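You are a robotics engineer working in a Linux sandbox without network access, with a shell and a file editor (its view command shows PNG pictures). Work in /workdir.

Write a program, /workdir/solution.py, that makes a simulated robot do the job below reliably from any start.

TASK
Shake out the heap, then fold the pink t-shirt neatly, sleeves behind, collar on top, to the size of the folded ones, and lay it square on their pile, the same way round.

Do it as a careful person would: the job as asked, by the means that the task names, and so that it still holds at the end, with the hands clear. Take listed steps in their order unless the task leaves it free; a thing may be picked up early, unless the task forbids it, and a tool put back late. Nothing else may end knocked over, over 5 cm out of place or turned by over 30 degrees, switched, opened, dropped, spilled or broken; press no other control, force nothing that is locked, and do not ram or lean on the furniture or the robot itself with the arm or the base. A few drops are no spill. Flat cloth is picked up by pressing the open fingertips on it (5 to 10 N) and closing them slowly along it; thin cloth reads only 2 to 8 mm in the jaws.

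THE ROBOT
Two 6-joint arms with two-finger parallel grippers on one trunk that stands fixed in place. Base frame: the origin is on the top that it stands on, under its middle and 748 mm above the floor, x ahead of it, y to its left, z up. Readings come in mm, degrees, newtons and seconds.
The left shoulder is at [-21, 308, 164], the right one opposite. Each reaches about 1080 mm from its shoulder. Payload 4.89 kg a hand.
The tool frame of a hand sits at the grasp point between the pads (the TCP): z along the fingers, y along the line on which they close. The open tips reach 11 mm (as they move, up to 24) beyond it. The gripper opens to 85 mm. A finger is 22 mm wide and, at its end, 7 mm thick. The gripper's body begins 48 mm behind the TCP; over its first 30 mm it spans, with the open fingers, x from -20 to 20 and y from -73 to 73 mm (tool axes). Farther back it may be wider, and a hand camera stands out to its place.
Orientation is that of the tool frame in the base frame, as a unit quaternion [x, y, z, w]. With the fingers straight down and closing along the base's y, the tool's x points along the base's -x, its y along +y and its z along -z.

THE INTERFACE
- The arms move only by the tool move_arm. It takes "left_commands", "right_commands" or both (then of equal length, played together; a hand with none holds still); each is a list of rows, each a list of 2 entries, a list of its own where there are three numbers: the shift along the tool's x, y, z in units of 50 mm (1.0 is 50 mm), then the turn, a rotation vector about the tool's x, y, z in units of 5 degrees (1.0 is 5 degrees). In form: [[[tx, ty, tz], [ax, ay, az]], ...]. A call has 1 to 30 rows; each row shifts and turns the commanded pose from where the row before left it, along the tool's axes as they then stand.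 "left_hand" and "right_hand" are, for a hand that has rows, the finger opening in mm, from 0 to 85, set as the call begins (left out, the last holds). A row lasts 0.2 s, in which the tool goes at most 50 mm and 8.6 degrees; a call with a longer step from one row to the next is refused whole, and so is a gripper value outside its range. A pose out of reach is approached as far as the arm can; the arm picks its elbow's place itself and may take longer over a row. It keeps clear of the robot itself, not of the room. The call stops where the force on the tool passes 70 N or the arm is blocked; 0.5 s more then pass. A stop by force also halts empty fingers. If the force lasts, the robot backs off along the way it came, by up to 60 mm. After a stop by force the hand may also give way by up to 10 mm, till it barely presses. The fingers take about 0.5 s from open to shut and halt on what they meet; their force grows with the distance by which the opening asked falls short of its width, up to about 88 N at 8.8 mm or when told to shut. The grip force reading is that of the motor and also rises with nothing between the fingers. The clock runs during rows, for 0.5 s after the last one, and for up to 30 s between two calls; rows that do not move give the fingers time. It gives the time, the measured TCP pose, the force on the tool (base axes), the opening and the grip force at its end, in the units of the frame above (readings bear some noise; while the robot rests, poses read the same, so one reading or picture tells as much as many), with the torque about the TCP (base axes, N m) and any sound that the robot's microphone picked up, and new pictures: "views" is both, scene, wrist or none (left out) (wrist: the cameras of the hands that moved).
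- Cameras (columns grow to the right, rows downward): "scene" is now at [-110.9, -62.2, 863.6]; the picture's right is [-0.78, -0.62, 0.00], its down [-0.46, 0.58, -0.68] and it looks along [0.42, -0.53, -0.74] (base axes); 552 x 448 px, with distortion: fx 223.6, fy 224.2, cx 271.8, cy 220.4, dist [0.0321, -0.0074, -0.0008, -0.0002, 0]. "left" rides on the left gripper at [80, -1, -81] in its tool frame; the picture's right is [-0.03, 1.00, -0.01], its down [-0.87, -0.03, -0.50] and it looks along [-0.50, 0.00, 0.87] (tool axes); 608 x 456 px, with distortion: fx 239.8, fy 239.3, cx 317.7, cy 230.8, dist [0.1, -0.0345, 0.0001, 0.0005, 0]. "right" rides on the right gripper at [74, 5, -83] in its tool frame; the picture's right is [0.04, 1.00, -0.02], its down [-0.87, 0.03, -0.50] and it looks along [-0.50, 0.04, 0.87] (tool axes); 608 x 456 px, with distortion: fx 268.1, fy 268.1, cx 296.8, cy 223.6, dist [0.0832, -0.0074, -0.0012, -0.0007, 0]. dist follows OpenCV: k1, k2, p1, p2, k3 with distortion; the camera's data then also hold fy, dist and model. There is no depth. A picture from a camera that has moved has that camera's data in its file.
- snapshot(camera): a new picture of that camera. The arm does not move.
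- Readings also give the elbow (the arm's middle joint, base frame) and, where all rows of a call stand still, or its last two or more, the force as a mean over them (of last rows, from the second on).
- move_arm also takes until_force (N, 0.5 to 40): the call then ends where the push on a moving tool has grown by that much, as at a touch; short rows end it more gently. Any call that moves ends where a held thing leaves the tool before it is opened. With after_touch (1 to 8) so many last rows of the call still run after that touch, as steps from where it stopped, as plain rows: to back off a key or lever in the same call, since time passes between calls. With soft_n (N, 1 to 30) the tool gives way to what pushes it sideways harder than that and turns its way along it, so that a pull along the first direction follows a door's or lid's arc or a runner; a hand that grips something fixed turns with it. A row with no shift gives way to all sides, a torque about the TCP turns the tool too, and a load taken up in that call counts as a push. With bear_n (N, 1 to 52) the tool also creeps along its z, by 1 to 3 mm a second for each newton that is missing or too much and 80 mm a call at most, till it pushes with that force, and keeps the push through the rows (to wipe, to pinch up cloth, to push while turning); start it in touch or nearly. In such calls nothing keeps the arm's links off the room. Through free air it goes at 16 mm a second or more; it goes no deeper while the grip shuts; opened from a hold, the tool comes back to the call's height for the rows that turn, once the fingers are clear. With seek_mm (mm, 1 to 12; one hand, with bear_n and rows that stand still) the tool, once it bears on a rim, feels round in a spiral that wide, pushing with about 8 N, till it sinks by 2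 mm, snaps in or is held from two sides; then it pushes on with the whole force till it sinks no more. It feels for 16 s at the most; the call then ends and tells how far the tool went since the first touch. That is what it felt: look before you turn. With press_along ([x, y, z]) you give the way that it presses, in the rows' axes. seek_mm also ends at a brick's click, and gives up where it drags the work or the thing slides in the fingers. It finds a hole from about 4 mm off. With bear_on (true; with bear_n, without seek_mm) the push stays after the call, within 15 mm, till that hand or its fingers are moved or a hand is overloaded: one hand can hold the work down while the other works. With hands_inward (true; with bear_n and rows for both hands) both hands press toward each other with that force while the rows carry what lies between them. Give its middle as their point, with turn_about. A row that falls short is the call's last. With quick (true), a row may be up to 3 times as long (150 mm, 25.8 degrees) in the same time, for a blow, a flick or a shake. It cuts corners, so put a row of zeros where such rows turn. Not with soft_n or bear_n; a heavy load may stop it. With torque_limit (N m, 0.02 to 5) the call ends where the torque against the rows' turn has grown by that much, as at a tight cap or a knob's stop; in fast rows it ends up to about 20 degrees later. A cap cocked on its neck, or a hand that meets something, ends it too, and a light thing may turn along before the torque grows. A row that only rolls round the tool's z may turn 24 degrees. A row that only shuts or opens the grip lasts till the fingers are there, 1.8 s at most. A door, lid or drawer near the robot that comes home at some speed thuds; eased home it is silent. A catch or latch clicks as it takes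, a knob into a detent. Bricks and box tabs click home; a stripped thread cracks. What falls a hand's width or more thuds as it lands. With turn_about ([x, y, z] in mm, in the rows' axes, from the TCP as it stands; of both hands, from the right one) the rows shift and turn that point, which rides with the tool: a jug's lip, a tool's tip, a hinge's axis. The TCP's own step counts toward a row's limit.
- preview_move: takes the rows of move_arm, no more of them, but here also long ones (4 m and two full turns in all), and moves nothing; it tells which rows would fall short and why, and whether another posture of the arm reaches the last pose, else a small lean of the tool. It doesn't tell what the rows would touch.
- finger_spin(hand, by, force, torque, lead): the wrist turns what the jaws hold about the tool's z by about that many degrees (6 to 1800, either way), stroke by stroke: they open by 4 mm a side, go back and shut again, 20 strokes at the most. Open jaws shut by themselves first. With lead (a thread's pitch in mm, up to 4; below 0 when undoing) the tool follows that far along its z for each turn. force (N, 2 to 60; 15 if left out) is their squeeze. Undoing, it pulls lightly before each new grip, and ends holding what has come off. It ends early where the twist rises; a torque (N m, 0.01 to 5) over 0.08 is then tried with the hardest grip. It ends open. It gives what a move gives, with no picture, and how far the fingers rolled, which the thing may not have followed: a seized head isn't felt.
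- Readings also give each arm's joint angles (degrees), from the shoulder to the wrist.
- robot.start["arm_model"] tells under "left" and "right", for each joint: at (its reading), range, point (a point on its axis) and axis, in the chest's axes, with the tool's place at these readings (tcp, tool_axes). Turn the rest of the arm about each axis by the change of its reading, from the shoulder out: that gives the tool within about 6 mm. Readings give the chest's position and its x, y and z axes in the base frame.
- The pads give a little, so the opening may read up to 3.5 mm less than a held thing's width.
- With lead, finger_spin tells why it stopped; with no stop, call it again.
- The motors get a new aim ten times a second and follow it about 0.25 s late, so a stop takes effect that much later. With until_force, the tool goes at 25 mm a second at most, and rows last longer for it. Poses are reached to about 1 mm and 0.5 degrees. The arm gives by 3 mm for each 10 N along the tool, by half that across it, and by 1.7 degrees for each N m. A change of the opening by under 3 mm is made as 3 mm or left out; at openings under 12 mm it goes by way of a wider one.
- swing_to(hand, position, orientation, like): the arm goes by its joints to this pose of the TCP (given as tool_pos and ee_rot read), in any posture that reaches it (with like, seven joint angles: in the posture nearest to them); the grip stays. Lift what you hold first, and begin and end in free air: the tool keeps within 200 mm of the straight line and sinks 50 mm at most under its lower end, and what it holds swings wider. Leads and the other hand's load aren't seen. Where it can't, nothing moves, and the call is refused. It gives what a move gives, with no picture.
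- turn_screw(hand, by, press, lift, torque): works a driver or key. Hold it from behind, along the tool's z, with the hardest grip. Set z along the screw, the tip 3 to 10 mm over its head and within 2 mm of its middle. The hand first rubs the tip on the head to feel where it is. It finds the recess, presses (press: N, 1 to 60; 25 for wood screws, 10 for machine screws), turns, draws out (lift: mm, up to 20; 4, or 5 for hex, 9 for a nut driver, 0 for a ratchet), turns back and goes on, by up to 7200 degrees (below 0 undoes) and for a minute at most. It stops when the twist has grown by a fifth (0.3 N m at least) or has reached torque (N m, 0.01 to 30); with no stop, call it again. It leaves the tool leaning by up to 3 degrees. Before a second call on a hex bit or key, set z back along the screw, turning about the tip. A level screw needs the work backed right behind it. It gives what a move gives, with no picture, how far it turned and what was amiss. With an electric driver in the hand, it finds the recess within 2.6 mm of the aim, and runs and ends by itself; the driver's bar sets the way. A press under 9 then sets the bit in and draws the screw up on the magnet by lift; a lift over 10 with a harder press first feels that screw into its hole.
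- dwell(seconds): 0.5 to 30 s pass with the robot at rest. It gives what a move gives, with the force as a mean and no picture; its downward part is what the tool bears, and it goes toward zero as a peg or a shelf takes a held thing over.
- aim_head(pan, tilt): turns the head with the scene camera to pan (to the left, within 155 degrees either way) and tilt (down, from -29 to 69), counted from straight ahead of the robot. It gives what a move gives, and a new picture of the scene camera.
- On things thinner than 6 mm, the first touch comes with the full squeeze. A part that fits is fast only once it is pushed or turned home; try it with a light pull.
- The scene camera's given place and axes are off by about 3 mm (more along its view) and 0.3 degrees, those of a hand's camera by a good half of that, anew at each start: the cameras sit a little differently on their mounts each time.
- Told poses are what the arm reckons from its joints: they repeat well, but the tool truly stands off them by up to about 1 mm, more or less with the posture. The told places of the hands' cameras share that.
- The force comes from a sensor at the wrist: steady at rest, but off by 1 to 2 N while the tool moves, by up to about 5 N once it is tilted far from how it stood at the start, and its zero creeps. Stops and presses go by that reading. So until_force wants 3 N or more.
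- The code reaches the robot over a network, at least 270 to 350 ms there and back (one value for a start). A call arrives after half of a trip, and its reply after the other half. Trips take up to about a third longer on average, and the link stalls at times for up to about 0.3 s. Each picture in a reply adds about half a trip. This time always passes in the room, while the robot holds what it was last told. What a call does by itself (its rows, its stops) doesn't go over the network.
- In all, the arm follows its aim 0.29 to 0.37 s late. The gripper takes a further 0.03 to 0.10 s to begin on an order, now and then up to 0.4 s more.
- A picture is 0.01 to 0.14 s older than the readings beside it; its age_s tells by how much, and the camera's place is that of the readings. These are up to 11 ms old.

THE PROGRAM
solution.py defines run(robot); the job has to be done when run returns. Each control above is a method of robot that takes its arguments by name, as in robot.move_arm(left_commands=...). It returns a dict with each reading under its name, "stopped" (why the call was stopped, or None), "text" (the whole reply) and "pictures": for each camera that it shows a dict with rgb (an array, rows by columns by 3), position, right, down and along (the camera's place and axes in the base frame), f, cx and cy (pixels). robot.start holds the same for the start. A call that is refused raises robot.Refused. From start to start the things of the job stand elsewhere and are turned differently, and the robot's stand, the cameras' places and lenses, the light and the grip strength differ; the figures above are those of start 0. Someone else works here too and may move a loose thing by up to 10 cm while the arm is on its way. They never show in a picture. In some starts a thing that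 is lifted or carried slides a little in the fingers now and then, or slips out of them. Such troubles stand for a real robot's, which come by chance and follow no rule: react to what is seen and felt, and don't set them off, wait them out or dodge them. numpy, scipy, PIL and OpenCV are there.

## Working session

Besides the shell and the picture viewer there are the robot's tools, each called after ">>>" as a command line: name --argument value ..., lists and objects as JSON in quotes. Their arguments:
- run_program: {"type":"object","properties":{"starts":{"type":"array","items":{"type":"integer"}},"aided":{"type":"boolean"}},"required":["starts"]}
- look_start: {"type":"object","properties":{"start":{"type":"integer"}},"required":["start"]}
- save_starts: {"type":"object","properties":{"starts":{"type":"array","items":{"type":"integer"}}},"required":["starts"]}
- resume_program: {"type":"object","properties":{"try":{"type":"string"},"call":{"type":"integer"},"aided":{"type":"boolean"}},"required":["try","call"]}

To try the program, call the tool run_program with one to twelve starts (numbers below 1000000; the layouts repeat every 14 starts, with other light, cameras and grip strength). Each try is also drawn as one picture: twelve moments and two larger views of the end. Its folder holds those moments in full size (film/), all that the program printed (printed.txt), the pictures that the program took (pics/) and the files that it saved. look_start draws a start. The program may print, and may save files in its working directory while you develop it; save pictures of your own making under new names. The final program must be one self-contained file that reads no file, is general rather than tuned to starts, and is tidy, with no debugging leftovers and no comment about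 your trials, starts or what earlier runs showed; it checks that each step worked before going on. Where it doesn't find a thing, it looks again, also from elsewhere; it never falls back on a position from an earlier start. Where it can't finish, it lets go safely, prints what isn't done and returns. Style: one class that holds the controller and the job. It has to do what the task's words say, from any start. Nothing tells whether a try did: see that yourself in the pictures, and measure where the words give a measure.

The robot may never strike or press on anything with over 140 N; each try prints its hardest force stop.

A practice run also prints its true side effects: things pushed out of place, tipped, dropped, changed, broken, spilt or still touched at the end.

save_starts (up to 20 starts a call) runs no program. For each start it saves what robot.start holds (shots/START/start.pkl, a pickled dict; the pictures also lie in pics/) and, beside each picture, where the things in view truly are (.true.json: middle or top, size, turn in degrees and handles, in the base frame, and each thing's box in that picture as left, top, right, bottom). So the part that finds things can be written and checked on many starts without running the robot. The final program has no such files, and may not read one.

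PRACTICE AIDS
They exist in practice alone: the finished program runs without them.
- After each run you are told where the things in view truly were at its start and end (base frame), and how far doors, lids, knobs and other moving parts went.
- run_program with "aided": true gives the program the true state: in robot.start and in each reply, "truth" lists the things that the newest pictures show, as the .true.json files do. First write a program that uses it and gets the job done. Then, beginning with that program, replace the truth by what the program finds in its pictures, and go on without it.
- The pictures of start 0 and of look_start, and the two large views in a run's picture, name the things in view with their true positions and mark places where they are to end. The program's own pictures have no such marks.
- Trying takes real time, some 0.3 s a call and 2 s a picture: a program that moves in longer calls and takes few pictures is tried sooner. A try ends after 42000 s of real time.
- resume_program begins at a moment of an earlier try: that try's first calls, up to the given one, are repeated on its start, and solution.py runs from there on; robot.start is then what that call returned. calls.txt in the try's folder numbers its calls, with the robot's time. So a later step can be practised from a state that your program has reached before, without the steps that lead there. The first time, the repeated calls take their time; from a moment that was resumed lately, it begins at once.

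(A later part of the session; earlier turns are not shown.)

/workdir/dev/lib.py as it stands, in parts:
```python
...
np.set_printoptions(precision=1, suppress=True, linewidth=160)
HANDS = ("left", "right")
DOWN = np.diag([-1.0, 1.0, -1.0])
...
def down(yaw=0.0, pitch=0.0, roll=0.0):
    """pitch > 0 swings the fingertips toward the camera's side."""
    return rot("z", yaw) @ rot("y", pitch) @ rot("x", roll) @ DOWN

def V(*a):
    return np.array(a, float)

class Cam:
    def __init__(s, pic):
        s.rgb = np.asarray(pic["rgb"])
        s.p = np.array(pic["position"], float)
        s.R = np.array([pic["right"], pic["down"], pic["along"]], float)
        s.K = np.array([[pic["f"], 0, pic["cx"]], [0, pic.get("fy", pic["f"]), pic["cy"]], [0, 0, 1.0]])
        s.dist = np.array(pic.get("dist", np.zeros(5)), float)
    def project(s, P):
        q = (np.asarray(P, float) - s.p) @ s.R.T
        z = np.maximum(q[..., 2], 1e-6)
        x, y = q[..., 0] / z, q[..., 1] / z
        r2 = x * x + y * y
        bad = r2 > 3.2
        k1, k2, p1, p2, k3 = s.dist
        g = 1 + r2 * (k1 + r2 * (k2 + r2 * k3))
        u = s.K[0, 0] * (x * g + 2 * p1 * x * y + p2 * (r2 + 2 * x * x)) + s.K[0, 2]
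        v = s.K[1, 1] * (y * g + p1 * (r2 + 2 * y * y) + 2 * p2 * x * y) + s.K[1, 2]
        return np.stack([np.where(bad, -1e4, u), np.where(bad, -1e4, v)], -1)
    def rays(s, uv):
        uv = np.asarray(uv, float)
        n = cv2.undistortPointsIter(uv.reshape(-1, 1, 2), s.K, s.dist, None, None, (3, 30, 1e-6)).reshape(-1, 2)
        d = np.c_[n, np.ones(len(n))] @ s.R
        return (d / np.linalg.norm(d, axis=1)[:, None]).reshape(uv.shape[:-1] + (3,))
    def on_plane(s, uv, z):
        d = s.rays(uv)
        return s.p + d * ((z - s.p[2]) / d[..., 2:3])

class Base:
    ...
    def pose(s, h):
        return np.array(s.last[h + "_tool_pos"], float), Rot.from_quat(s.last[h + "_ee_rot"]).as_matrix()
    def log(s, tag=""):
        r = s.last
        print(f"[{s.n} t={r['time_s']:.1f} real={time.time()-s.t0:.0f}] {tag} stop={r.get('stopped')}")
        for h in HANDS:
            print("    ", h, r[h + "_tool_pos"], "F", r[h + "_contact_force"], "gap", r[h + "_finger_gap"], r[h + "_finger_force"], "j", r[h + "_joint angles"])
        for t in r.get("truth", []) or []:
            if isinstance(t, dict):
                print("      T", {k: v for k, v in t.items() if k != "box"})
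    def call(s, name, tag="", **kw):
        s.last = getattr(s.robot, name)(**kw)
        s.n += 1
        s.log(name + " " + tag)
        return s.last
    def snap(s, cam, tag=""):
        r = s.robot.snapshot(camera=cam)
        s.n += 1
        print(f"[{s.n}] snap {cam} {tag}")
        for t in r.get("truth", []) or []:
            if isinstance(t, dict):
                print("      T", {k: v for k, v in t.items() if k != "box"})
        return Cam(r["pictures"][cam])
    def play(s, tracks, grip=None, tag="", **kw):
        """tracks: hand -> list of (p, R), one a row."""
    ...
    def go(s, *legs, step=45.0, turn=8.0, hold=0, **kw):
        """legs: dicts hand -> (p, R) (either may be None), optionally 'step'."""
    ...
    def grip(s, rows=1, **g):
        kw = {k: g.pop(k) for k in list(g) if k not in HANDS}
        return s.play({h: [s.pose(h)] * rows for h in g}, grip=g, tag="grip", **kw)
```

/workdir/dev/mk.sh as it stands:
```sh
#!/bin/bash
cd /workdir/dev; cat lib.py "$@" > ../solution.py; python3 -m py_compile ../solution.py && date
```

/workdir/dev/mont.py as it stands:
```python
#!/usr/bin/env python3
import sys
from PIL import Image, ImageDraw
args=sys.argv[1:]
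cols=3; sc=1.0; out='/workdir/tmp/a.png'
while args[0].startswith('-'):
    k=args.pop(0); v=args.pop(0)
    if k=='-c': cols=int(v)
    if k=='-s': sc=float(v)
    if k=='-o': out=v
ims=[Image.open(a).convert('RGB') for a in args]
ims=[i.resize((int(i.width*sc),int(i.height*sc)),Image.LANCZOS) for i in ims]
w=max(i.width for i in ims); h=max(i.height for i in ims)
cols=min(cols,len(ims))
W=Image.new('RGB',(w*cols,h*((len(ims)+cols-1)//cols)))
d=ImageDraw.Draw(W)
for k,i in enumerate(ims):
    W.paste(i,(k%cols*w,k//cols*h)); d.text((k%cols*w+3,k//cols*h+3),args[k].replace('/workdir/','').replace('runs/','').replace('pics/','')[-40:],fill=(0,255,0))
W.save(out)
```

>>> run_program --starts '[1,2,3,4,5,6,7,8,9,10,11,12]' --aided true

```text
start 1: the program crashed; ended at 3 s after 1 calls; force stops 0; side effects: none; picture: runs/004_start1/film.png
truly, at the start (base frame, mm): pink t-shirt middle [371.0, -324.0, 28.0], its own corners (two of the hem, then the upper outer ends) [[369.0, -403.0, -2.0], [366.0, -330.0, -2.0], [473.0, -282.0, -3.0], [289.0, -372.0, -3.0]], the middle of its top edge [400.0, -242.0, 1.0], 21% lying open
truly, at the end (base frame, mm): pink t-shirt middle [371.0, -324.0, 28.0], its own corners (two of the hem, then the upper outer ends) [[369.0, -403.0, -2.0], [366.0, -330.0, -2.0], [473.0, -282.0, -3.0], [289.0, -372.0, -3.0]], the middle of its top edge [400.0, -242.0, 1.0], 21% lying open
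wall 1799060691.1379979
[1 t=2.5 real=3] move_arm  stop=None
     left [380.0, 120.7, 519.4] F [-0.2, 0.3, -0.1] gap 85.1 0.1 j [21.1, 6.3, 0.0, 54.2, 42.0, 82.8, 20.1]
     right [400.0, -330.4, 519.2] F [0.2, 0.1, 0.4] gap 85.1 0.0 j [-6.0, -3.4, 0.0, 64.0, 41.0, 92.3, -5.4]
      T {'name': 'pink t-shirt', 'centre': [371.0, -324.0, 28.0], 'corners': [[423.0, -228.0, -2.0], [266.0, -386.0, 0.0], [312.0, -420.0, 0.0], [492.0, -285.0, 4.0]], 'top_z': 107.0, 'own_corners': [[369.0, -403.0, -2.0], [366.0, -330.0, -2.0], [473.0, -282.0, -3.0], [289.0, -372.0, -3.0]], 'lies_open': 0.21, 'neck': [400.0, -242.0, 1.0]}
Traceback (most recent call last):
  File "solution.py", line 130, in run
    pile = V(*truth(b, "yellow")["centre"]); heap = V(*truth(b, "pink")["centre"])
              ~~~~~~~~~~~~~~~~~~^^^^^^^^^^
TypeError: 'NoneType' object is not subscriptable

start 2: the program crashed; ended at 3 s after 1 calls; force stops 0; side effects: none; picture: runs/004_start2/film.png
truly, at the start (base frame, mm): pink t-shirt middle [406.0, -269.0, 28.0], its own corners (two of the hem, then the upper outer ends) [[429.0, -345.0, -2.0], [404.0, -276.0, -2.0], [491.0, -198.0, -3.0], [344.0, -340.0, -3.0]], the middle of its top edge [409.0, -182.0, 1.0], 21% lying open
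truly, at the end (base frame, mm): pink t-shirt middle [406.0, -269.0, 28.0], its own corners (two of the hem, then the upper outer ends) [[429.0, -345.0, -2.0], [404.0, -276.0, -2.0], [491.0, -198.0, -3.0], [344.0, -340.0, -3.0]], the middle of its top edge [409.0, -182.0, 1.0], 21% lying open
wall 1799060687.710558
[1 t=2.5 real=3] move_arm  stop=None
     left [380.2, 119.5, 520.4] F [1.0, 0.5, -1.2] gap 85.3 0.1 j [21.3, 6.5, 0.0, 53.8, 41.8, 82.9, 20.3]
     right [399.5, -329.5, 519.4] F [0.1, -0.8, -0.1] gap 85.3 0.2 j [-6.0, -3.6, 0.0, 64.2, 41.1, 92.1, -5.8]
      T {'name': 'pink t-shirt', 'centre': [406.0, -269.0, 28.0], 'corners': [[426.0, -162.0, -2.0], [326.0, -361.0, 0.0], [380.0, -379.0, 0.0], [510.0, -195.0, 4.0]], 'top_z': 107.0, 'own_corners': [[429.0, -345.0, -2.0], [404.0, -276.0, -2.0], [491.0, -198.0, -3.0], [344.0, -340.0, -3.0]], 'lies_open': 0.21, 'neck': [409.0, -182.0, 1.0]}
Traceback (most recent call last):
  File "solution.py", line 130, in run
    pile = V(*truth(b, "yellow")["centre"]); heap = V(*truth(b, "pink")["centre"])
              ~~~~~~~~~~~~~~~~~~^^^^^^^^^^
TypeError: 'NoneType' object is not subscriptable

start 3: the program crashed; ended at 3 s after 1 calls; force stops 0; side effects: none; picture: runs/004_start3/film.png
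truly, at the start (base frame, mm): pink t-shirt middle [396.0, -392.0, 25.0], its own corners (two of the hem, then the upper outer ends) [[393.0, -472.0, -5.0], [391.0, -399.0, -5.0], [498.0, -352.0, -6.0], [314.0, -440.0, -6.0]], the middle of its top edge [426.0, -311.0, -2.0], 20% lying open
truly, at the end (base frame, mm): pink t-shirt middle [396.0, -392.0, 25.0], its own corners (two of the hem, then the upper outer ends) [[393.0, -472.0, -5.0], [391.0, -399.0, -5.0], [498.0, -352.0, -6.0], [314.0, -440.0, -6.0]], the middle of its top edge [426.0, -311.0, -2.0], 20% lying open
wall 1799060686.363879
[1 t=2.4 real=3] move_arm  stop=None
     left [379.5, 120.0, 520.4] F [-0.7, -1.2, 1.2] gap 85.3 0.1 j [21.1, 6.1, 0.0, 54.3, 42.1, 82.6, 20.1]
     right [400.2, -330.3, 519.9] F [0.0, 1.1, -0.1] gap 85.3 0.0 j [-5.9, -3.3, 0.0, 63.8, 40.8, 92.3, -5.6]
      T {'name': 'pink t-shirt', 'centre': [396.0, -392.0, 25.0], 'corners': [[448.0, -298.0, -5.0], [290.0, -454.0, -3.0], [336.0, -488.0, -3.0], [517.0, -355.0, 1.0]], 'top_z': 104.0, 'own_corners': [[393.0, -472.0, -5.0], [391.0, -399.0, -5.0], [498.0, -352.0, -6.0], [314.0, -440.0, -6.0]], 'lies_open': 0.2, 'neck': [426.0, -311.0, -2.0]}
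Traceback (most recent call last):
  File "solution.py", line 130, in run
    pile = V(*truth(b, "yellow")["centre"]); heap = V(*truth(b, "pink")["centre"])
              ~~~~~~~~~~~~~~~~~~^^^^^^^^^^
TypeError: 'NoneType' object is not subscriptable

start 4: the program crashed; ended at 3 s after 1 calls; force stops 0; side effects: none; picture: runs/004_start4/film.png
truly, at the start (base frame, mm): pink t-shirt middle [305.0, -340.0, 32.0], its own corners (two of the hem, then the upper outer ends) [[322.0, -417.0, 1.0], [302.0, -347.0, 1.0], [394.0, -274.0, 1.0], [238.0, -407.0, 1.0]], the middle of its top edge [313.0, -253.0, 5.0], 21% lying open
truly, at the end (base frame, mm): pink t-shirt middle [305.0, -340.0, 32.0], its own corners (two of the hem, then the upper outer ends) [[322.0, -417.0, 1.0], [302.0, -347.0, 1.0], [394.0, -274.0, 1.0], [238.0, -407.0, 1.0]], the middle of its top edge [313.0, -253.0, 5.0], 21% lying open
wall 1799060687.1243982
[1 t=2.2 real=3] move_arm  stop=None
     left [379.4, 120.1, 520.3] F [0.4, 0.6, -0.6] gap 85.2 0.0 j [21.2, 6.2, 0.0, 54.3, 42.1, 82.7, 20.2]
     right [399.5, -329.9, 519.9] F [-0.3, -1.5, 1.0] gap 85.2 0.2 j [-5.9, -3.5, 0.0, 64.0, 40.9, 92.3, -5.5]
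      T {'name': 'pink t-shirt', 'centre': [305.0, -340.0, 32.0], 'corners': [[331.0, -234.0, 1.0], [218.0, -426.0, 3.0], [271.0, -448.0, 4.0], [413.0, -273.0, 8.0]], 'top_z': 111.0, 'own_corners': [[322.0, -417.0, 1.0], [302.0, -347.0, 1.0], [394.0, -274.0, 1.0], [238.0, -407.0, 1.0]], 'lies_open': 0.21, 'neck': [313.0, -253.0, 5.0]}
Traceback (most recent call last):
  File "solution.py", line 130, in run
    pile = V(*truth(b, "yellow")["centre"]); heap = V(*truth(b, "pink")["centre"])
              ~~~~~~~~~~~~~~~~~~^^^^^^^^^^
TypeError: 'NoneType' object is not subscriptable

start 5: the program crashed; ended at 3 s after 1 calls; force stops 0; side effects: none; picture: runs/004_start5/film.png
truly, at the start (base frame, mm): pink t-shirt middle [375.0, -337.0, 30.0], its own corners (two of the hem, then the upper outer ends) [[378.0, -416.0, -1.0], [372.0, -344.0, -1.0], [475.0, -290.0, -1.0], [297.0, -390.0, -1.0]], the middle of its top edge [400.0, -254.0, 3.0], 21% lying open
truly, at the end (base frame, mm): pink t-shirt middle [375.0, -337.0, 30.0], its own corners (two of the hem, then the upper outer ends) [[378.0, -416.0, -1.0], [372.0, -344.0, -1.0], [475.0, -290.0, -1.0], [297.0, -390.0, -1.0]], the middle of its top edge [400.0, -254.0, 3.0], 21% lying open
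wall 1799060701.5900643
[1 t=2.5 real=4] move_arm  stop=None
     left [380.1, 120.5, 520.1] F [-0.6, -1.4, 0.1] gap 85.3 0.1 j [21.2, 6.2, 0.0, 54.2, 42.1, 82.9, 20.1]
     right [399.9, -330.0, 519.6] F [0.7, -0.6, 0.1] gap 85.3 0.0 j [-6.0, -3.3, 0.0, 63.8, 40.6, 92.1, -5.7]
      T {'name': 'pink t-shirt', 'centre': [375.0, -337.0, 30.0], 'corners': [[422.0, -239.0, 0.0], [274.0, -405.0, 1.0], [322.0, -436.0, 2.0], [495.0, -292.0, 6.0]], 'top_z': 109.0, 'own_corners': [[378.0, -416.0, -1.0], [372.0, -344.0, -1.0], [475.0, -290.0, -1.0], [297.0, -390.0, -1.0]], 'lies_open': 0.21, 'neck': [400.0, -254.0, 3.0]}
Traceback (most recent call last):
  File "solution.py", line 130, in run
    pile = V(*truth(b, "yellow")["centre"]); heap = V(*truth(b, "pink")["centre"])
              ~~~~~~~~~~~~~~~~~~^^^^^^^^^^
TypeError: 'NoneType' object is not subscriptable

start 6: the program crashed; ended at 3 s after 1 calls; force stops 0; side effects: none; picture: runs/004_start6/film.png
truly, at the start (base frame, mm): pink t-shirt middle [345.0, -441.0, 24.0], its own corners (two of the hem, then the upper outer ends) [[362.0, -518.0, -6.0], [343.0, -448.0, -6.0], [436.0, -377.0, -7.0], [278.0, -506.0, -7.0]], the middle of its top edge [355.0, -355.0, -3.0], 21% lying open; folded yellow t-shirt middle [197.0, 39.0, 22.0]; folded purple t-shirt middle [203.0, 33.0, 2.0]
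truly, at the end (base frame, mm): pink t-shirt middle [345.0, -441.0, 24.0], its own corners (two of the hem, then the upper outer ends) [[362.0, -518.0, -6.0], [343.0, -448.0, -6.0], [436.0, -377.0, -7.0], [278.0, -506.0, -7.0]], the middle of its top edge [355.0, -355.0, -3.0], 21% lying open
wall 1799060687.2315276
[1 t=2.2 real=3] move_arm  stop=None
     left [380.1, 119.6, 520.6] F [-2.1, 0.3, -0.8] gap 85.3 0.0 j [21.1, 6.4, 0.0, 54.0, 41.9, 82.7, 20.2]
     right [399.8, -330.0, 519.8] F [0.1, -1.5, -0.5] gap 85.3 0.1 j [-5.9, -3.3, 0.0, 63.9, 40.7, 92.2, -5.8]
      T {'name': 'pink t-shirt', 'centre': [345.0, -441.0, 24.0], 'corners': [[374.0, -336.0, -6.0], [258.0, -526.0, -4.0], [310.0, -548.0, -4.0], [455.0, -376.0, 1.0]], 'top_z': 103.0, 'own_corners': [[362.0, -518.0, -6.0], [343.0, -448.0, -6.0], [436.0, -377.0, -7.0], [278.0, -506.0, -7.0]], 'lies_open': 0.21, 'neck': [355.0, -355.0, -3.0]}
Traceback (most recent call last):
  File "solution.py", line 130, in run
    pile = V(*truth(b, "yellow")["centre"]); heap = V(*truth(b, "pink")["centre"])
              ~~~~~~~~~~~~~~~~~~^^^^^^^^^^
TypeError: 'NoneType' object is not subscriptable

start 7: the program crashed; ended at 3 s after 1 calls; force stops 0; side effects: none; picture: runs/004_start7/film.png
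truly, at the start (base frame, mm): pink t-shirt middle [423.0, -299.0, 26.0], its own corners (two of the hem, then the upper outer ends) [[422.0, -379.0, -5.0], [419.0, -306.0, -5.0], [524.0, -256.0, -5.0], [343.0, -349.0, -5.0]], the middle of its top edge [450.0, -217.0, -1.0], 21% lying open
truly, at the end (base frame, mm): pink t-shirt middle [423.0, -299.0, 26.0], its own corners (two of the hem, then the upper outer ends) [[422.0, -379.0, -5.0], [419.0, -306.0, -5.0], [524.0, -256.0, -5.0], [343.0, -349.0, -5.0]], the middle of its top edge [450.0, -217.0, -1.0], 21% lying open
wall 1799060706.8047323
[1 t=2.4 real=3] move_arm  stop=None
     left [379.4, 120.3, 520.3] F [0.0, 0.2, -0.6] gap 85.2 0.1 j [21.1, 6.2, 0.0, 54.3, 42.2, 82.7, 20.1]
     right [399.6, -329.3, 519.3] F [1.1, 1.7, 1.0] gap 85.2 0.0 j [-5.9, -3.4, 0.0, 63.9, 40.7, 92.1, -5.7]
      T {'name': 'pink t-shirt', 'centre': [423.0, -299.0, 26.0], 'corners': [[472.0, -203.0, -5.0], [319.0, -364.0, -3.0], [366.0, -397.0, -3.0], [543.0, -259.0, 2.0]], 'top_z': 105.0, 'own_corners': [[422.0, -379.0, -5.0], [419.0, -306.0, -5.0], [524.0, -256.0, -5.0], [343.0, -349.0, -5.0]], 'lies_open': 0.21, 'neck': [450.0, -217.0, -1.0]}
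Traceback (most recent call last):
  File "solution.py", line 130, in run
    pile = V(*truth(b, "yellow")["centre"]); heap = V(*truth(b, "pink")["centre"])
              ~~~~~~~~~~~~~~~~~~^^^^^^^^^^
TypeError: 'NoneType' object is not subscriptable

start 8: the program crashed; ended at 3 s after 1 calls; force stops 0; side effects: none; picture: runs/004_start8/film.png
truly, at the start (base frame, mm): pink t-shirt middle [303.0, -522.0, 27.0], its own corners (two of the hem, then the upper outer ends) [[319.0, -599.0, -4.0], [301.0, -529.0, -4.0], [394.0, -459.0, -4.0], [235.0, -587.0, -4.0]], the middle of its top edge [314.0, -435.0, 0.0], 20% lying open
truly, at the end (base frame, mm): pink t-shirt middle [303.0, -522.0, 27.0], its own corners (two of the hem, then the upper outer ends) [[319.0, -599.0, -4.0], [301.0, -529.0, -4.0], [394.0, -459.0, -4.0], [235.0, -587.0, -4.0]], the middle of its top edge [314.0, -435.0, 0.0], 20% lying open
wall 1799060705.5376863
[1 t=2.4 real=3] move_arm  stop=None
     left [379.5, 120.6, 519.7] F [-0.6, -0.4, 0.0] gap 85.3 0.0 j [21.1, 6.3, 0.0, 54.3, 41.9, 82.8, 20.1]
     right [399.3, -330.2, 520.0] F [-0.6, -0.3, -1.0] gap 85.3 0.0 j [-6.0, -3.6, 0.0, 64.1, 41.0, 92.1, -5.8]
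      T {'name': 'pink t-shirt', 'centre': [303.0, -522.0, 27.0], 'corners': [[333.0, -417.0, -4.0], [215.0, -606.0, -2.0], [267.0, -628.0, -2.0], [414.0, -458.0, 3.0]], 'top_z': 106.0, 'own_corners': [[319.0, -599.0, -4.0], [301.0, -529.0, -4.0], [394.0, -459.0, -4.0], [235.0, -587.0, -4.0]], 'lies_open': 0.2, 'neck': [314.0, -435.0, 0.0]}
Traceback (most recent call last):
  File "solution.py", line 130, in run
    pile = V(*truth(b, "yellow")["centre"]); heap = V(*truth(b, "pink")["centre"])
              ~~~~~~~~~~~~~~~~~~^^^^^^^^^^
TypeError: 'NoneType' object is not subscriptable

start 9: the program crashed; ended at 3 s after 1 calls; force stops 0; side effects: none; picture: runs/004_start9/film.png
truly, at the start (base frame, mm): pink t-shirt middle [326.0, -348.0, 22.0], its own corners (two of the hem, then the upper outer ends) [[357.0, -421.0, -8.0], [325.0, -355.0, -8.0], [402.0, -268.0, -9.0], [272.0, -426.0, -9.0]], the middle of its top edge [318.0, -261.0, -5.0], 21% lying open
truly, at the end (base frame, mm): pink t-shirt middle [326.0, -348.0, 22.0], its own corners (two of the hem, then the upper outer ends) [[357.0, -421.0, -8.0], [325.0, -355.0, -8.0], [402.0, -268.0, -9.0], [272.0, -426.0, -9.0]], the middle of its top edge [318.0, -261.0, -5.0], 21% lying open
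wall 1799060703.1837163
[1 t=2.1 real=3] move_arm  stop=None
     left [379.8, 120.4, 520.0] F [-0.1, 0.2, -0.3] gap 85.1 0.1 j [21.0, 6.1, 0.0, 54.5, 42.3, 82.7, 20.0]
     right [399.7, -330.1, 518.9] F [0.0, -0.1, 1.0] gap 85.1 0.1 j [-5.9, -3.5, 0.0, 64.1, 41.0, 92.3, -5.6]
      T {'name': 'pink t-shirt', 'centre': [326.0, -348.0, 22.0], 'corners': [[333.0, -240.0, -8.0], [257.0, -448.0, -6.0], [312.0, -460.0, -6.0], [420.0, -263.0, -1.0]], 'top_z': 101.0, 'own_corners': [[357.0, -421.0, -8.0], [325.0, -355.0, -8.0], [402.0, -268.0, -9.0], [272.0, -426.0, -9.0]], 'lies_open': 0.21, 'neck': [318.0, -261.0, -5.0]}
Traceback (most recent call last):
  File "solution.py", line 130, in run
    pile = V(*truth(b, "yellow")["centre"]); heap = V(*truth(b, "pink")["centre"])
              ~~~~~~~~~~~~~~~~~~^^^^^^^^^^
TypeError: 'NoneType' object is not subscriptable

start 10: the program crashed; ended at 3 s after 1 calls; force stops 0; side effects: none; picture: runs/004_start10/film.png
truly, at the start (base frame, mm): pink t-shirt middle [310.0, -321.0, 30.0], its own corners (two of the hem, then the upper outer ends) [[309.0, -400.0, 0.0], [306.0, -328.0, 0.0], [413.0, -279.0, 0.0], [230.0, -370.0, 0.0]], the middle of its top edge [339.0, -239.0, 4.0], 20% lying open
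truly, at the end (base frame, mm): pink t-shirt middle [310.0, -321.0, 30.0], its own corners (two of the hem, then the upper outer ends) [[309.0, -400.0, 0.0], [306.0, -328.0, 0.0], [413.0, -279.0, 0.0], [230.0, -370.0, 0.0]], the middle of its top edge [339.0, -239.0, 4.0], 20% lying open
wall 1799060714.364627
[1 t=2.5 real=3] move_arm  stop=None
     left [379.5, 119.8, 519.8] F [-1.2, -0.2, -0.6] gap 85.3 0.0 j [21.3, 6.4, 0.0, 54.1, 41.9, 82.9, 20.3]
     right [400.0, -330.2, 520.5] F [-1.2, 0.2, 0.2] gap 85.3 0.1 j [-6.1, -3.3, 0.0, 63.7, 40.6, 92.1, -5.6]
      T {'name': 'pink t-shirt', 'centre': [310.0, -321.0, 30.0], 'corners': [[362.0, -226.0, 0.0], [206.0, -385.0, 2.0], [252.0, -418.0, 2.0], [432.0, -282.0, 7.0]], 'top_z': 110.0, 'own_corners': [[309.0, -400.0, 0.0], [306.0, -328.0, 0.0], [413.0, -279.0, 0.0], [230.0, -370.0, 0.0]], 'lies_open': 0.2, 'neck': [339.0, -239.0, 4.0]}
Traceback (most recent call last):
  File "solution.py", line 130, in run
    pile = V(*truth(b, "yellow")["centre"]); heap = V(*truth(b, "pink")["centre"])
              ~~~~~~~~~~~~~~~~~~^^^^^^^^^^
TypeError: 'NoneType' object is not subscriptable

start 11: the program crashed; ended at 3 s after 1 calls; force stops 0; side effects: none; picture: runs/004_start11/film.png
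truly, at the start (base frame, mm): pink t-shirt middle [305.0, -324.0, 28.0], its own corners (two of the hem, then the upper outer ends) [[330.0, -399.0, -2.0], [303.0, -331.0, -2.0], [387.0, -250.0, -2.0], [245.0, -397.0, -2.0]], the middle of its top edge [305.0, -237.0, 2.0], 21% lying open
truly, at the end (base frame, mm): pink t-shirt middle [305.0, -324.0, 28.0], its own corners (two of the hem, then the upper outer ends) [[330.0, -399.0, -2.0], [303.0, -331.0, -2.0], [387.0, -250.0, -2.0], [245.0, -397.0, -2.0]], the middle of its top edge [305.0, -237.0, 2.0], 21% lying open
wall 1799060689.4934742
[1 t=2.1 real=3] move_arm  stop=None
     left [379.9, 119.8, 520.3] F [-1.0, -0.7, -0.3] gap 85.2 0.0 j [21.1, 6.1, 0.0, 54.4, 42.3, 82.6, 20.1]
     right [399.2, -330.3, 519.5] F [0.6, 0.6, -0.8] gap 85.2 0.1 j [-6.0, -3.6, 0.0, 64.2, 41.0, 92.2, -5.9]
      T {'name': 'pink t-shirt', 'centre': [305.0, -324.0, 28.0], 'corners': [[322.0, -216.0, -2.0], [228.0, -418.0, 0.0], [282.0, -434.0, 0.0], [406.0, -247.0, 5.0]], 'top_z': 108.0, 'own_corners': [[330.0, -399.0, -2.0], [303.0, -331.0, -2.0], [387.0, -250.0, -2.0], [245.0, -397.0, -2.0]], 'lies_open': 0.21, 'neck': [305.0, -237.0, 2.0]}
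Traceback (most recent call last):
  File "solution.py", line 130, in run
    pile = V(*truth(b, "yellow")["centre"]); heap = V(*truth(b, "pink")["centre"])
              ~~~~~~~~~~~~~~~~~~^^^^^^^^^^
TypeError: 'NoneType' object is not subscriptable

start 12: the program crashed; ended at 3 s after 1 calls; force stops 0; side effects: none; picture: runs/004_start12/film.png
truly, at the start (base frame, mm): pink t-shirt middle [273.0, -410.0, 22.0], its own corners (two of the hem, then the upper outer ends) [[268.0, -489.0, -8.0], [269.0, -417.0, -8.0], [377.0, -373.0, -8.0], [190.0, -455.0, -8.0]], the middle of its top edge [306.0, -330.0, -4.0], 21% lying open
truly, at the end (base frame, mm): pink t-shirt middle [273.0, -410.0, 22.0], its own corners (two of the hem, then the upper outer ends) [[268.0, -489.0, -8.0], [269.0, -417.0, -8.0], [377.0, -373.0, -8.0], [190.0, -455.0, -8.0]], the middle of its top edge [306.0, -330.0, -4.0], 21% lying open
wall 1799060706.2626197
[1 t=2.2 real=3] move_arm  stop=None
     left [379.1, 119.9, 520.6] F [0.5, 0.4, 0.3] gap 85.2 0.1 j [21.2, 6.2, 0.0, 54.2, 42.0, 82.7, 20.2]
     right [400.0, -330.6, 520.1] F [-0.3, -0.1, -0.3] gap 85.2 0.1 j [-6.1, -3.4, 0.0, 63.9, 40.8, 92.1, -5.5]
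      T {'name': 'pink t-shirt', 'centre': [273.0, -410.0, 22.0], 'corners': [[329.0, -317.0, -8.0], [166.0, -468.0, -6.0], [210.0, -504.0, -6.0], [396.0, -377.0, -1.0]], 'top_z': 102.0, 'own_corners': [[268.0, -489.0, -8.0], [269.0, -417.0, -8.0], [377.0, -373.0, -8.0], [190.0, -455.0, -8.0]], 'lies_open': 0.21, 'neck': [306.0, -330.0, -4.0]}
Traceback (most recent call last):
  File "solution.py", line 130, in run
    pile = V(*truth(b, "yellow")["centre"]); heap = V(*truth(b, "pink")["centre"])
              ~~~~~~~~~~~~~~~~~~^^^^^^^^^^
TypeError: 'NoneType' object is not subscriptable
```

```bash
cd /workdir/runs; /workdir/dev/mont.py -c 4 -s 0.7 $(for i in 1 2 3 4 5 6 7 8 9 10 11 12; do echo 004_start$i/pics/001_left.png; done)
```

```text
(no output)
```

View /workdir/tmp/a.png

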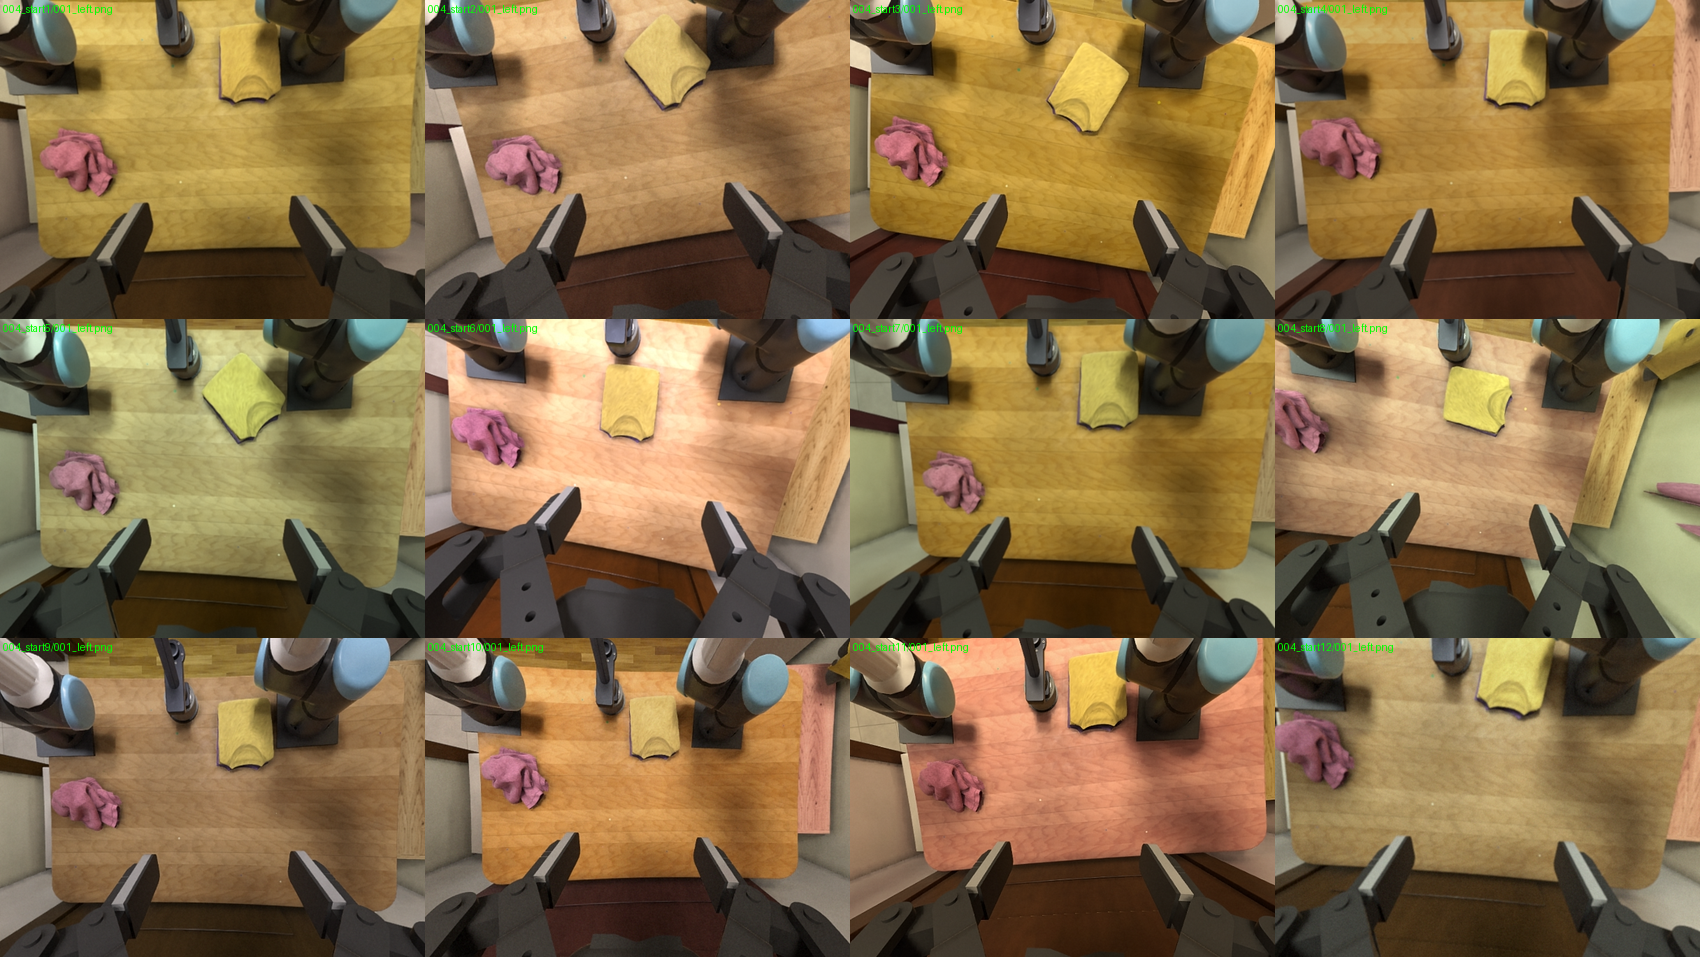

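```bash
cd /workdir/dev; cat > off.py <<'EOF'
from lib import *
from PIL import Image
import glob
def load(path):
    path = path.replace(".png", "")
    d = json.load(open(path + ".json")); d["rgb"] = np.array(Image.open(path + ".png").convert("RGB"))
    return Cam(d)
def ortho(c, z=0, x=(-150, 800), y=(-750, 750), mm=2.0):
    X, Y = np.meshgrid(np.arange(x[0], x[1], mm), np.arange(y[0], y[1], mm), indexing="ij")
    uv = c.project(np.stack([X, Y, np.full_like(X, z)], -1)).astype(np.float32)
    return cv2.remap(c.rgb, uv[..., 0], uv[..., 1], cv2.INTER_CUBIC)
def grid(im, x=(-150, 800), y=(-750, 750), mm=2.0, step=100):
    im = im.copy(); o = im.copy()
    for a in range(-1000, 1000, step):
        r = int((a - x[0]) / mm); c = int((a - y[0]) / mm)
        cv2.line(o, (0, r), (im.shape[1], r), (0, 255, 255), 1); cv2.line(o, (c, 0), (c, im.shape[0]), (0, 255, 255), 1)
    im = cv2.addWeighted(im, .75, o, .25, 0)
    for a in range(-1000, 1000, step):
        r = int((a - x[0]) / mm); c = int((a - y[0]) / mm)
        cv2.putText(im, str(a), (0, r), 0, .33, (255, 255, 255)); cv2.putText(im, str(a), (c, 10), 0, .33, (255, 255, 255))
    return im
def mont(ims, cols=3, out="/workdir/tmp/a.png"):
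    h = max(i.shape[0] for i in ims); w = max(i.shape[1] for i in ims)
    cols = min(cols, len(ims))
    W = np.zeros((h * ((len(ims) + cols - 1) // cols), w * cols, 3), np.uint8)
    for k, i in enumerate(ims):
        if i.ndim == 2: i = np.dstack([i] * 3)
        W[k // cols * h:k // cols * h + i.shape[0], k % cols * w:k % cols * w + i.shape[1]] = i
    Image.fromarray(W).save(out)
EOF
python3 -c "
from off import *
mont([grid(ortho(load(f'../runs/004_start{i}/pics/001_left'),z=-5,mm=3.2),mm=3.2) for i in range(1,13)],4)
"
```

```text
(no output)
```

View /workdir/tmp/a.png

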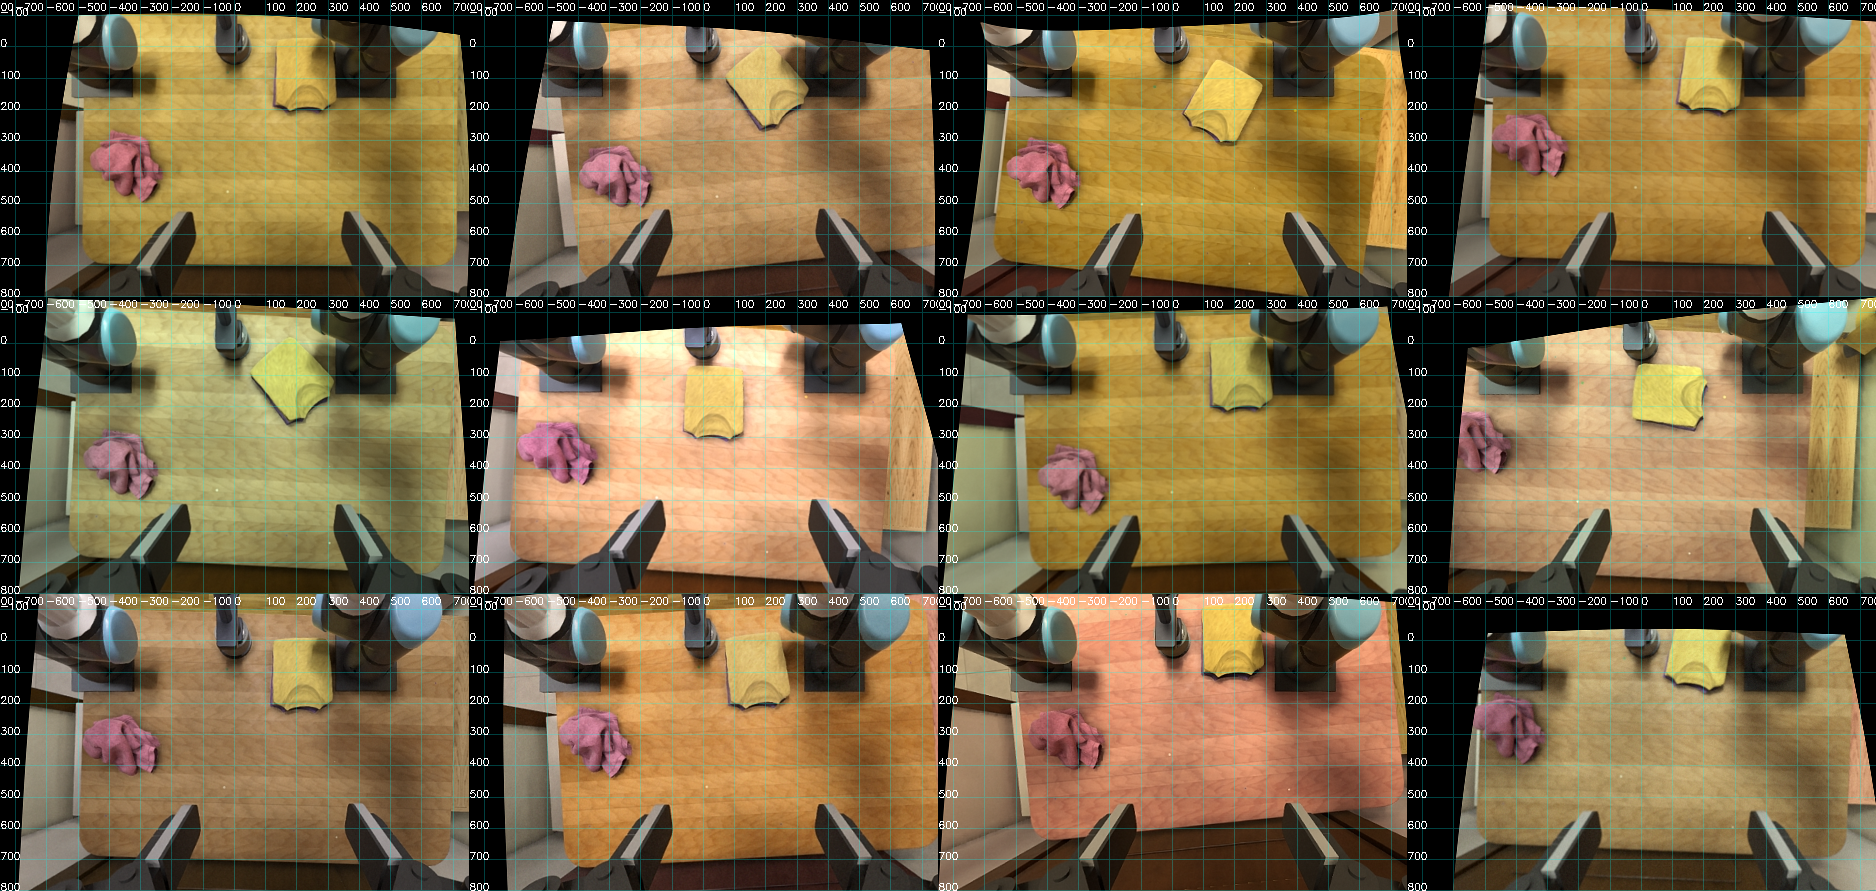

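```bash
cd /workdir/dev; python3 -c "
from off import *
ims=[]
for f in ('005_right','001_left'):
    c=load('../runs/003_start0/pics/'+f)
    kw=dict(x=(170,480),y=(-600,-280),mm=0.42)
    im=ortho(c,z=-4,**kw)
    for k,p in enumerate([[319,-508],[309,-435],[410,-377],[237,-485],[334,-344]]):
        q=(int((p[1]+600)/.42),int((p[0]-170)/.42)); cv2.circle(im,q,4,(0,255,0),-1); cv2.putText(im,['h0','h1','s0','s1','neck'][k],q,0,.6,(255,255,255))
    ims.append(grid(im,step=50,**kw))
mont(ims)
"
```

```text
(no output)
```

View /workdir/tmp/a.png

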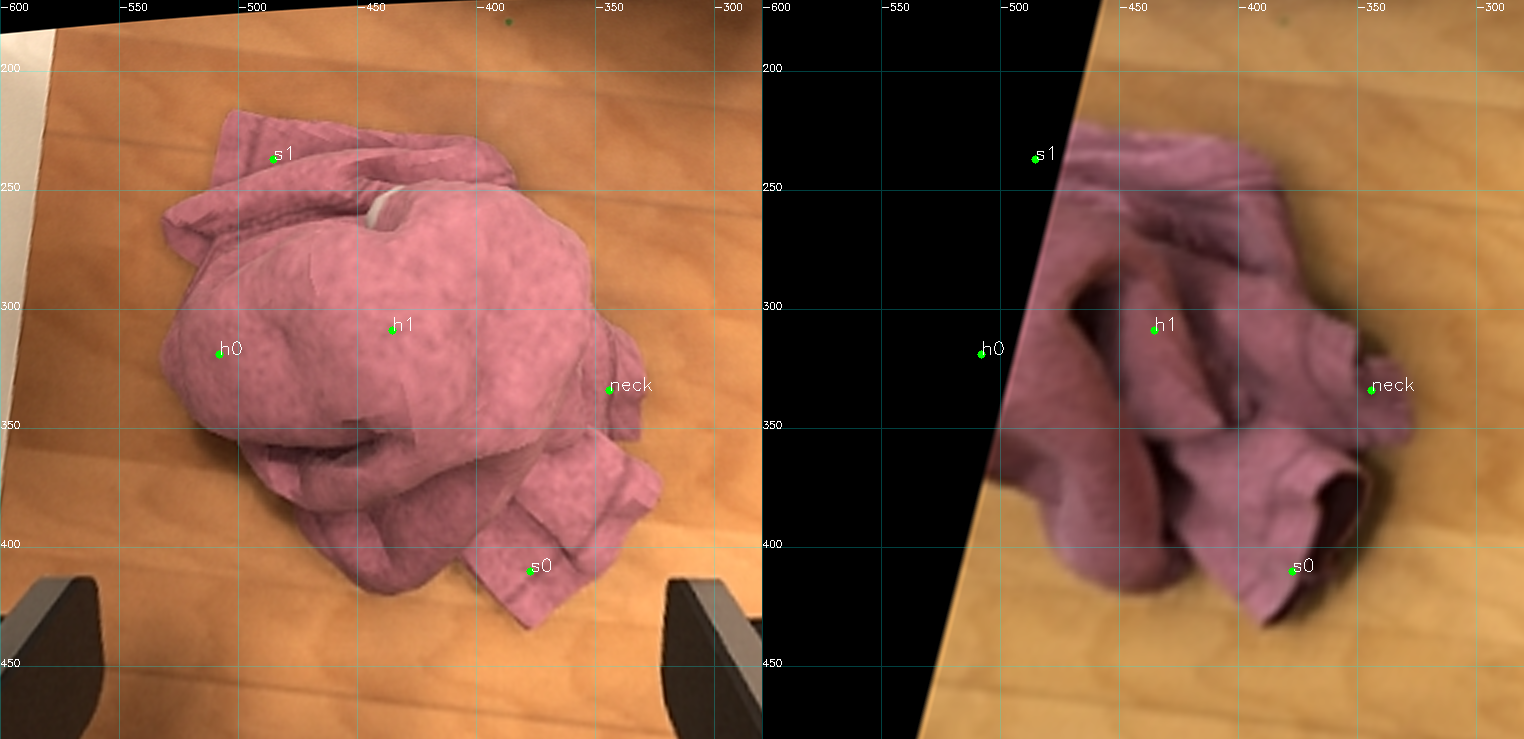

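```bash
cd /workdir/dev; python3 - <<'EOF'
s=open('lib.py').read()
s=s.replace('''HANDS = (''','''_print = print
def say(*a):
    with open("log.txt", "a") as f:
        _print(*a, file=f)
def say_truth(r):
    for t in r.get("truth", []) or []:
        if "pink" in t["name"]:
            f = lambda v: np.round(v).astype(int).tolist()
            say("      T c", f(t["centre"]), "own", f(t.get("own_corners", [])), "neck", f(t.get("neck", [])), "open", t.get("lies_open"), "top", t["top_z"], {k: v for k, v in t.items() if k not in ("name", "centre", "own_corners", "neck", "lies_open", "top_z", "box", "corners")})
HANDS = (''')
s=s.replace('''        for t in r.get("truth", []) or []:
            if isinstance(t, dict):
                print("      T", {k: v for k, v in t.items() if k != "box"})
''','''        say_truth(r)
''')
s=s.replace('print(f"[','say(f"[').replace('print("    "','say("    "')
s=s.replace('class Cam:','''def ik(h, p, R):
    s = 1.0 if h == "right" else -1.0
    z = R[:, 2]
    w = p - 242 * z - V(60, -420 * s, 164)
    d = np.hypot(w[0], w[1])
    if d < 135: return None
    phi = np.arctan2(w[1], w[0]) - s * np.arcsin(134 / d)
    out, n = V(np.cos(phi), np.sin(phi), 0), V(-np.sin(phi), np.cos(phi), 0)
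    a = np.cross(z, n); a /= np.linalg.norm(a)
    r, hh = (w - 100 * a) @ out, w[2] - 100 * a[2]
    c = (r * r + hh * hh - 425 ** 2 - 392 ** 2) / (2 * 425 * 392)
    if abs(c) > 1: return None
    e = np.arccos(c)
    j2 = np.arctan2(r, hh) - np.arctan2(392 * np.sin(e), 425 + 392 * c)
    j7 = s * np.arctan2(np.cross(-a, R[:, 0]) @ z, -a @ R[:, 0])
    return np.degrees([s * phi, j2, e, j2 + e + np.arctan2(a[2], a @ out), np.arccos(s * z @ n), j7])

class Cam:''')
open('lib.py','w').write(s)
EOF
python3 -c "
from lib import *
print(ik('left',V(380,250,300),down(-90,-70)),'[-34.4, -18.6, 123.4, 47.2, 39.1, -153.9]')
print(ik('right',V(330,-429,200),down(0,10)),'[-27.0, -27.8, 130.4, 93.5, 94.5, -26.5]')
print(ik('left',V(230,150,200),down(0,20)),'[25.7, -17.3, 0.0, 123.7, 88.2, 81.6, 24.4]')
"
cat > e3.py <<'EOF'
def truth(b, name="pink"):
    for t in b.last["truth"]:
        if name in t["name"]:
            return t
def pinch(b, spots, zt, gap=45):
    b.go({h: (V(p[0], p[1], 170), R) for h, (p, R) in spots.items()}, {h: (V(p[0], p[1], zt + 32), R) for h, (p, R) in spots.items()}, grip={h: gap for h in spots})
    b.play({h: [b.pose(h)] * 5 for h in spots}, bear_n=7, tag="press", views="wrist")
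    b.play({h: [b.pose(h)] * 1 for h in spots}, grip={h: 0 for h in spots}, bear_n=7, tag="shut", views="wrist")
def head(b):
    try: b.call("aim_head", pan=-5, tilt=52)
    except b.robot.Refused: pass
def run(robot):
    b = Base(robot)
    T = truth(b)
    k = {406: 2, 423: 7, 371: 1, 305: 4, 375: 5, 326: 9}[int(T["centre"][0])]
    h0, h1, s0, s1 = [V(*c) for c in T["own_corners"]]
    c = V(*T["centre"]); zt = h0[2] - 1
    head(b)
    if k in (2, 7):
        yl, yr = (45, 0) if k == 2 else (-45, 0)
        pinch(b, {"left": (s0, down(yl)), "right": (s1 - V(6, 0, 0), down(yr))}, zt)
        b.go({"left": (s0 + V(0, 60, 200), None), "right": (s1 + V(0, 0, 200), None)},
             {"left": (V(450, 100, 520), down(-90 if k == 7 else 0)), "right": (V(450, -280, 520), down(0))}, views="both")
        for w in (420, 450, 480):
            b.go({"left": (V(450, -280 + w, 520), None), "right": (None, None)}, views="scene")
            if abs(b.last["left_contact_force"][1]) > 4: break
        L, Rr = b.pose("left")[0], b.pose("right")[0]
        at = lambda x, z, **kw: dict({"left": (V(x, L[1], z), None), "right": (V(x, Rr[1], z), None)}, **kw)
        if k == 2:
            b.go(*[at(450, 430), at(450, 430), at(450, 540), at(450, 540)] * 2, step=140, quick=True, views="scene")
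        b.go(at(680, 450), views="scene")
        b.go(at(640, 330), at(450, 130), at(260, 45), step=35, views="scene")
        b.grip(left=60, right=60)
        b.go(at(260, 200), {"left": (V(400, 350, 400), down(0)), "right": (V(480, -60, 480), down(0, 20))}, views="both")
    elif k in (1, 4):
        b.go({"right": (V(c[0] + 80, c[1] - 80, 470), down(0, 20, 15))})
        pinch(b, {"left": (s0, down(-45))}, zt)
        d = V(0, 1, 0) if k == 1 else V(0.45, 0.89, 0)
        for a in (120, 240, 330, 420, 510):
            b.go({"left": (s0 + d * a + V(0, 0, 70), None), "right": (V(c[0] + 80, c[1] - 80 + a * .3, 470), None)}, step=30, views="both")
    elif k == 5:
        b.go({"left": (V(400, 300, 300), down(0))})
        pinch(b, {"right": (s0, down(45))}, zt)
        b.go({"right": (V(430, -250, 620), None), "left": (V(430, 300, 300), down(-90, -70))}, views="both")
        b.go(*[{"right": (V(430, -250, z), None)} for z in (540, 540, 640, 640) * 2], step=140, quick=True)
        b.snap("left")
        b.go({"left": (V(480, 380, 500), down(0, 20, -20)), "right": (V(430, -380, 560), None)}, {"right": (V(430, -250, 300), None)}, {"right": (V(430, 0, 80), None)}, {"right": (V(430, 180, 45), None)})
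        b.grip(right=60)
        b.go({"right": (V(430, 180, 200), None)}, {"right": (V(480, -60, 480), down(0, 20))}, views="both")
    else:
        b.go({"left": (V(400, 300, 300), down(0)), "right": (V(c[0], c[1], 160), down(0))}, {"right": (V(c[0], c[1], 35), down(0))}, grip={"right": 85})
        b.go({"right": (V(c[0] + 100, c[1] + 250, 35), None)}, step=25)
        b.go({"right": (V(c[0] + 100, c[1] + 250, 200), None)}, {"right": (V(c[0] + 150, c[1] + 250, 250), down(0, 20))}, views="both")
EOF
./mk.sh e3.py
```

```text
[ -34.5  -18.8  123.5   47.4   39.3 -153.6] [-34.4, -18.6, 123.4, 47.2, 39.1, -153.9]
[-27.1 -28.  130.6  93.7  94.5 -26.7] [-27.0, -27.8, 130.4, 93.5, 94.5, -26.5]
[ 25.6 -17.3 123.8  88.3  81.5  24.3] [25.7, -17.3, 0.0, 123.7, 88.2, 81.6, 24.4]
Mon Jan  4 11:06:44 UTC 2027
```

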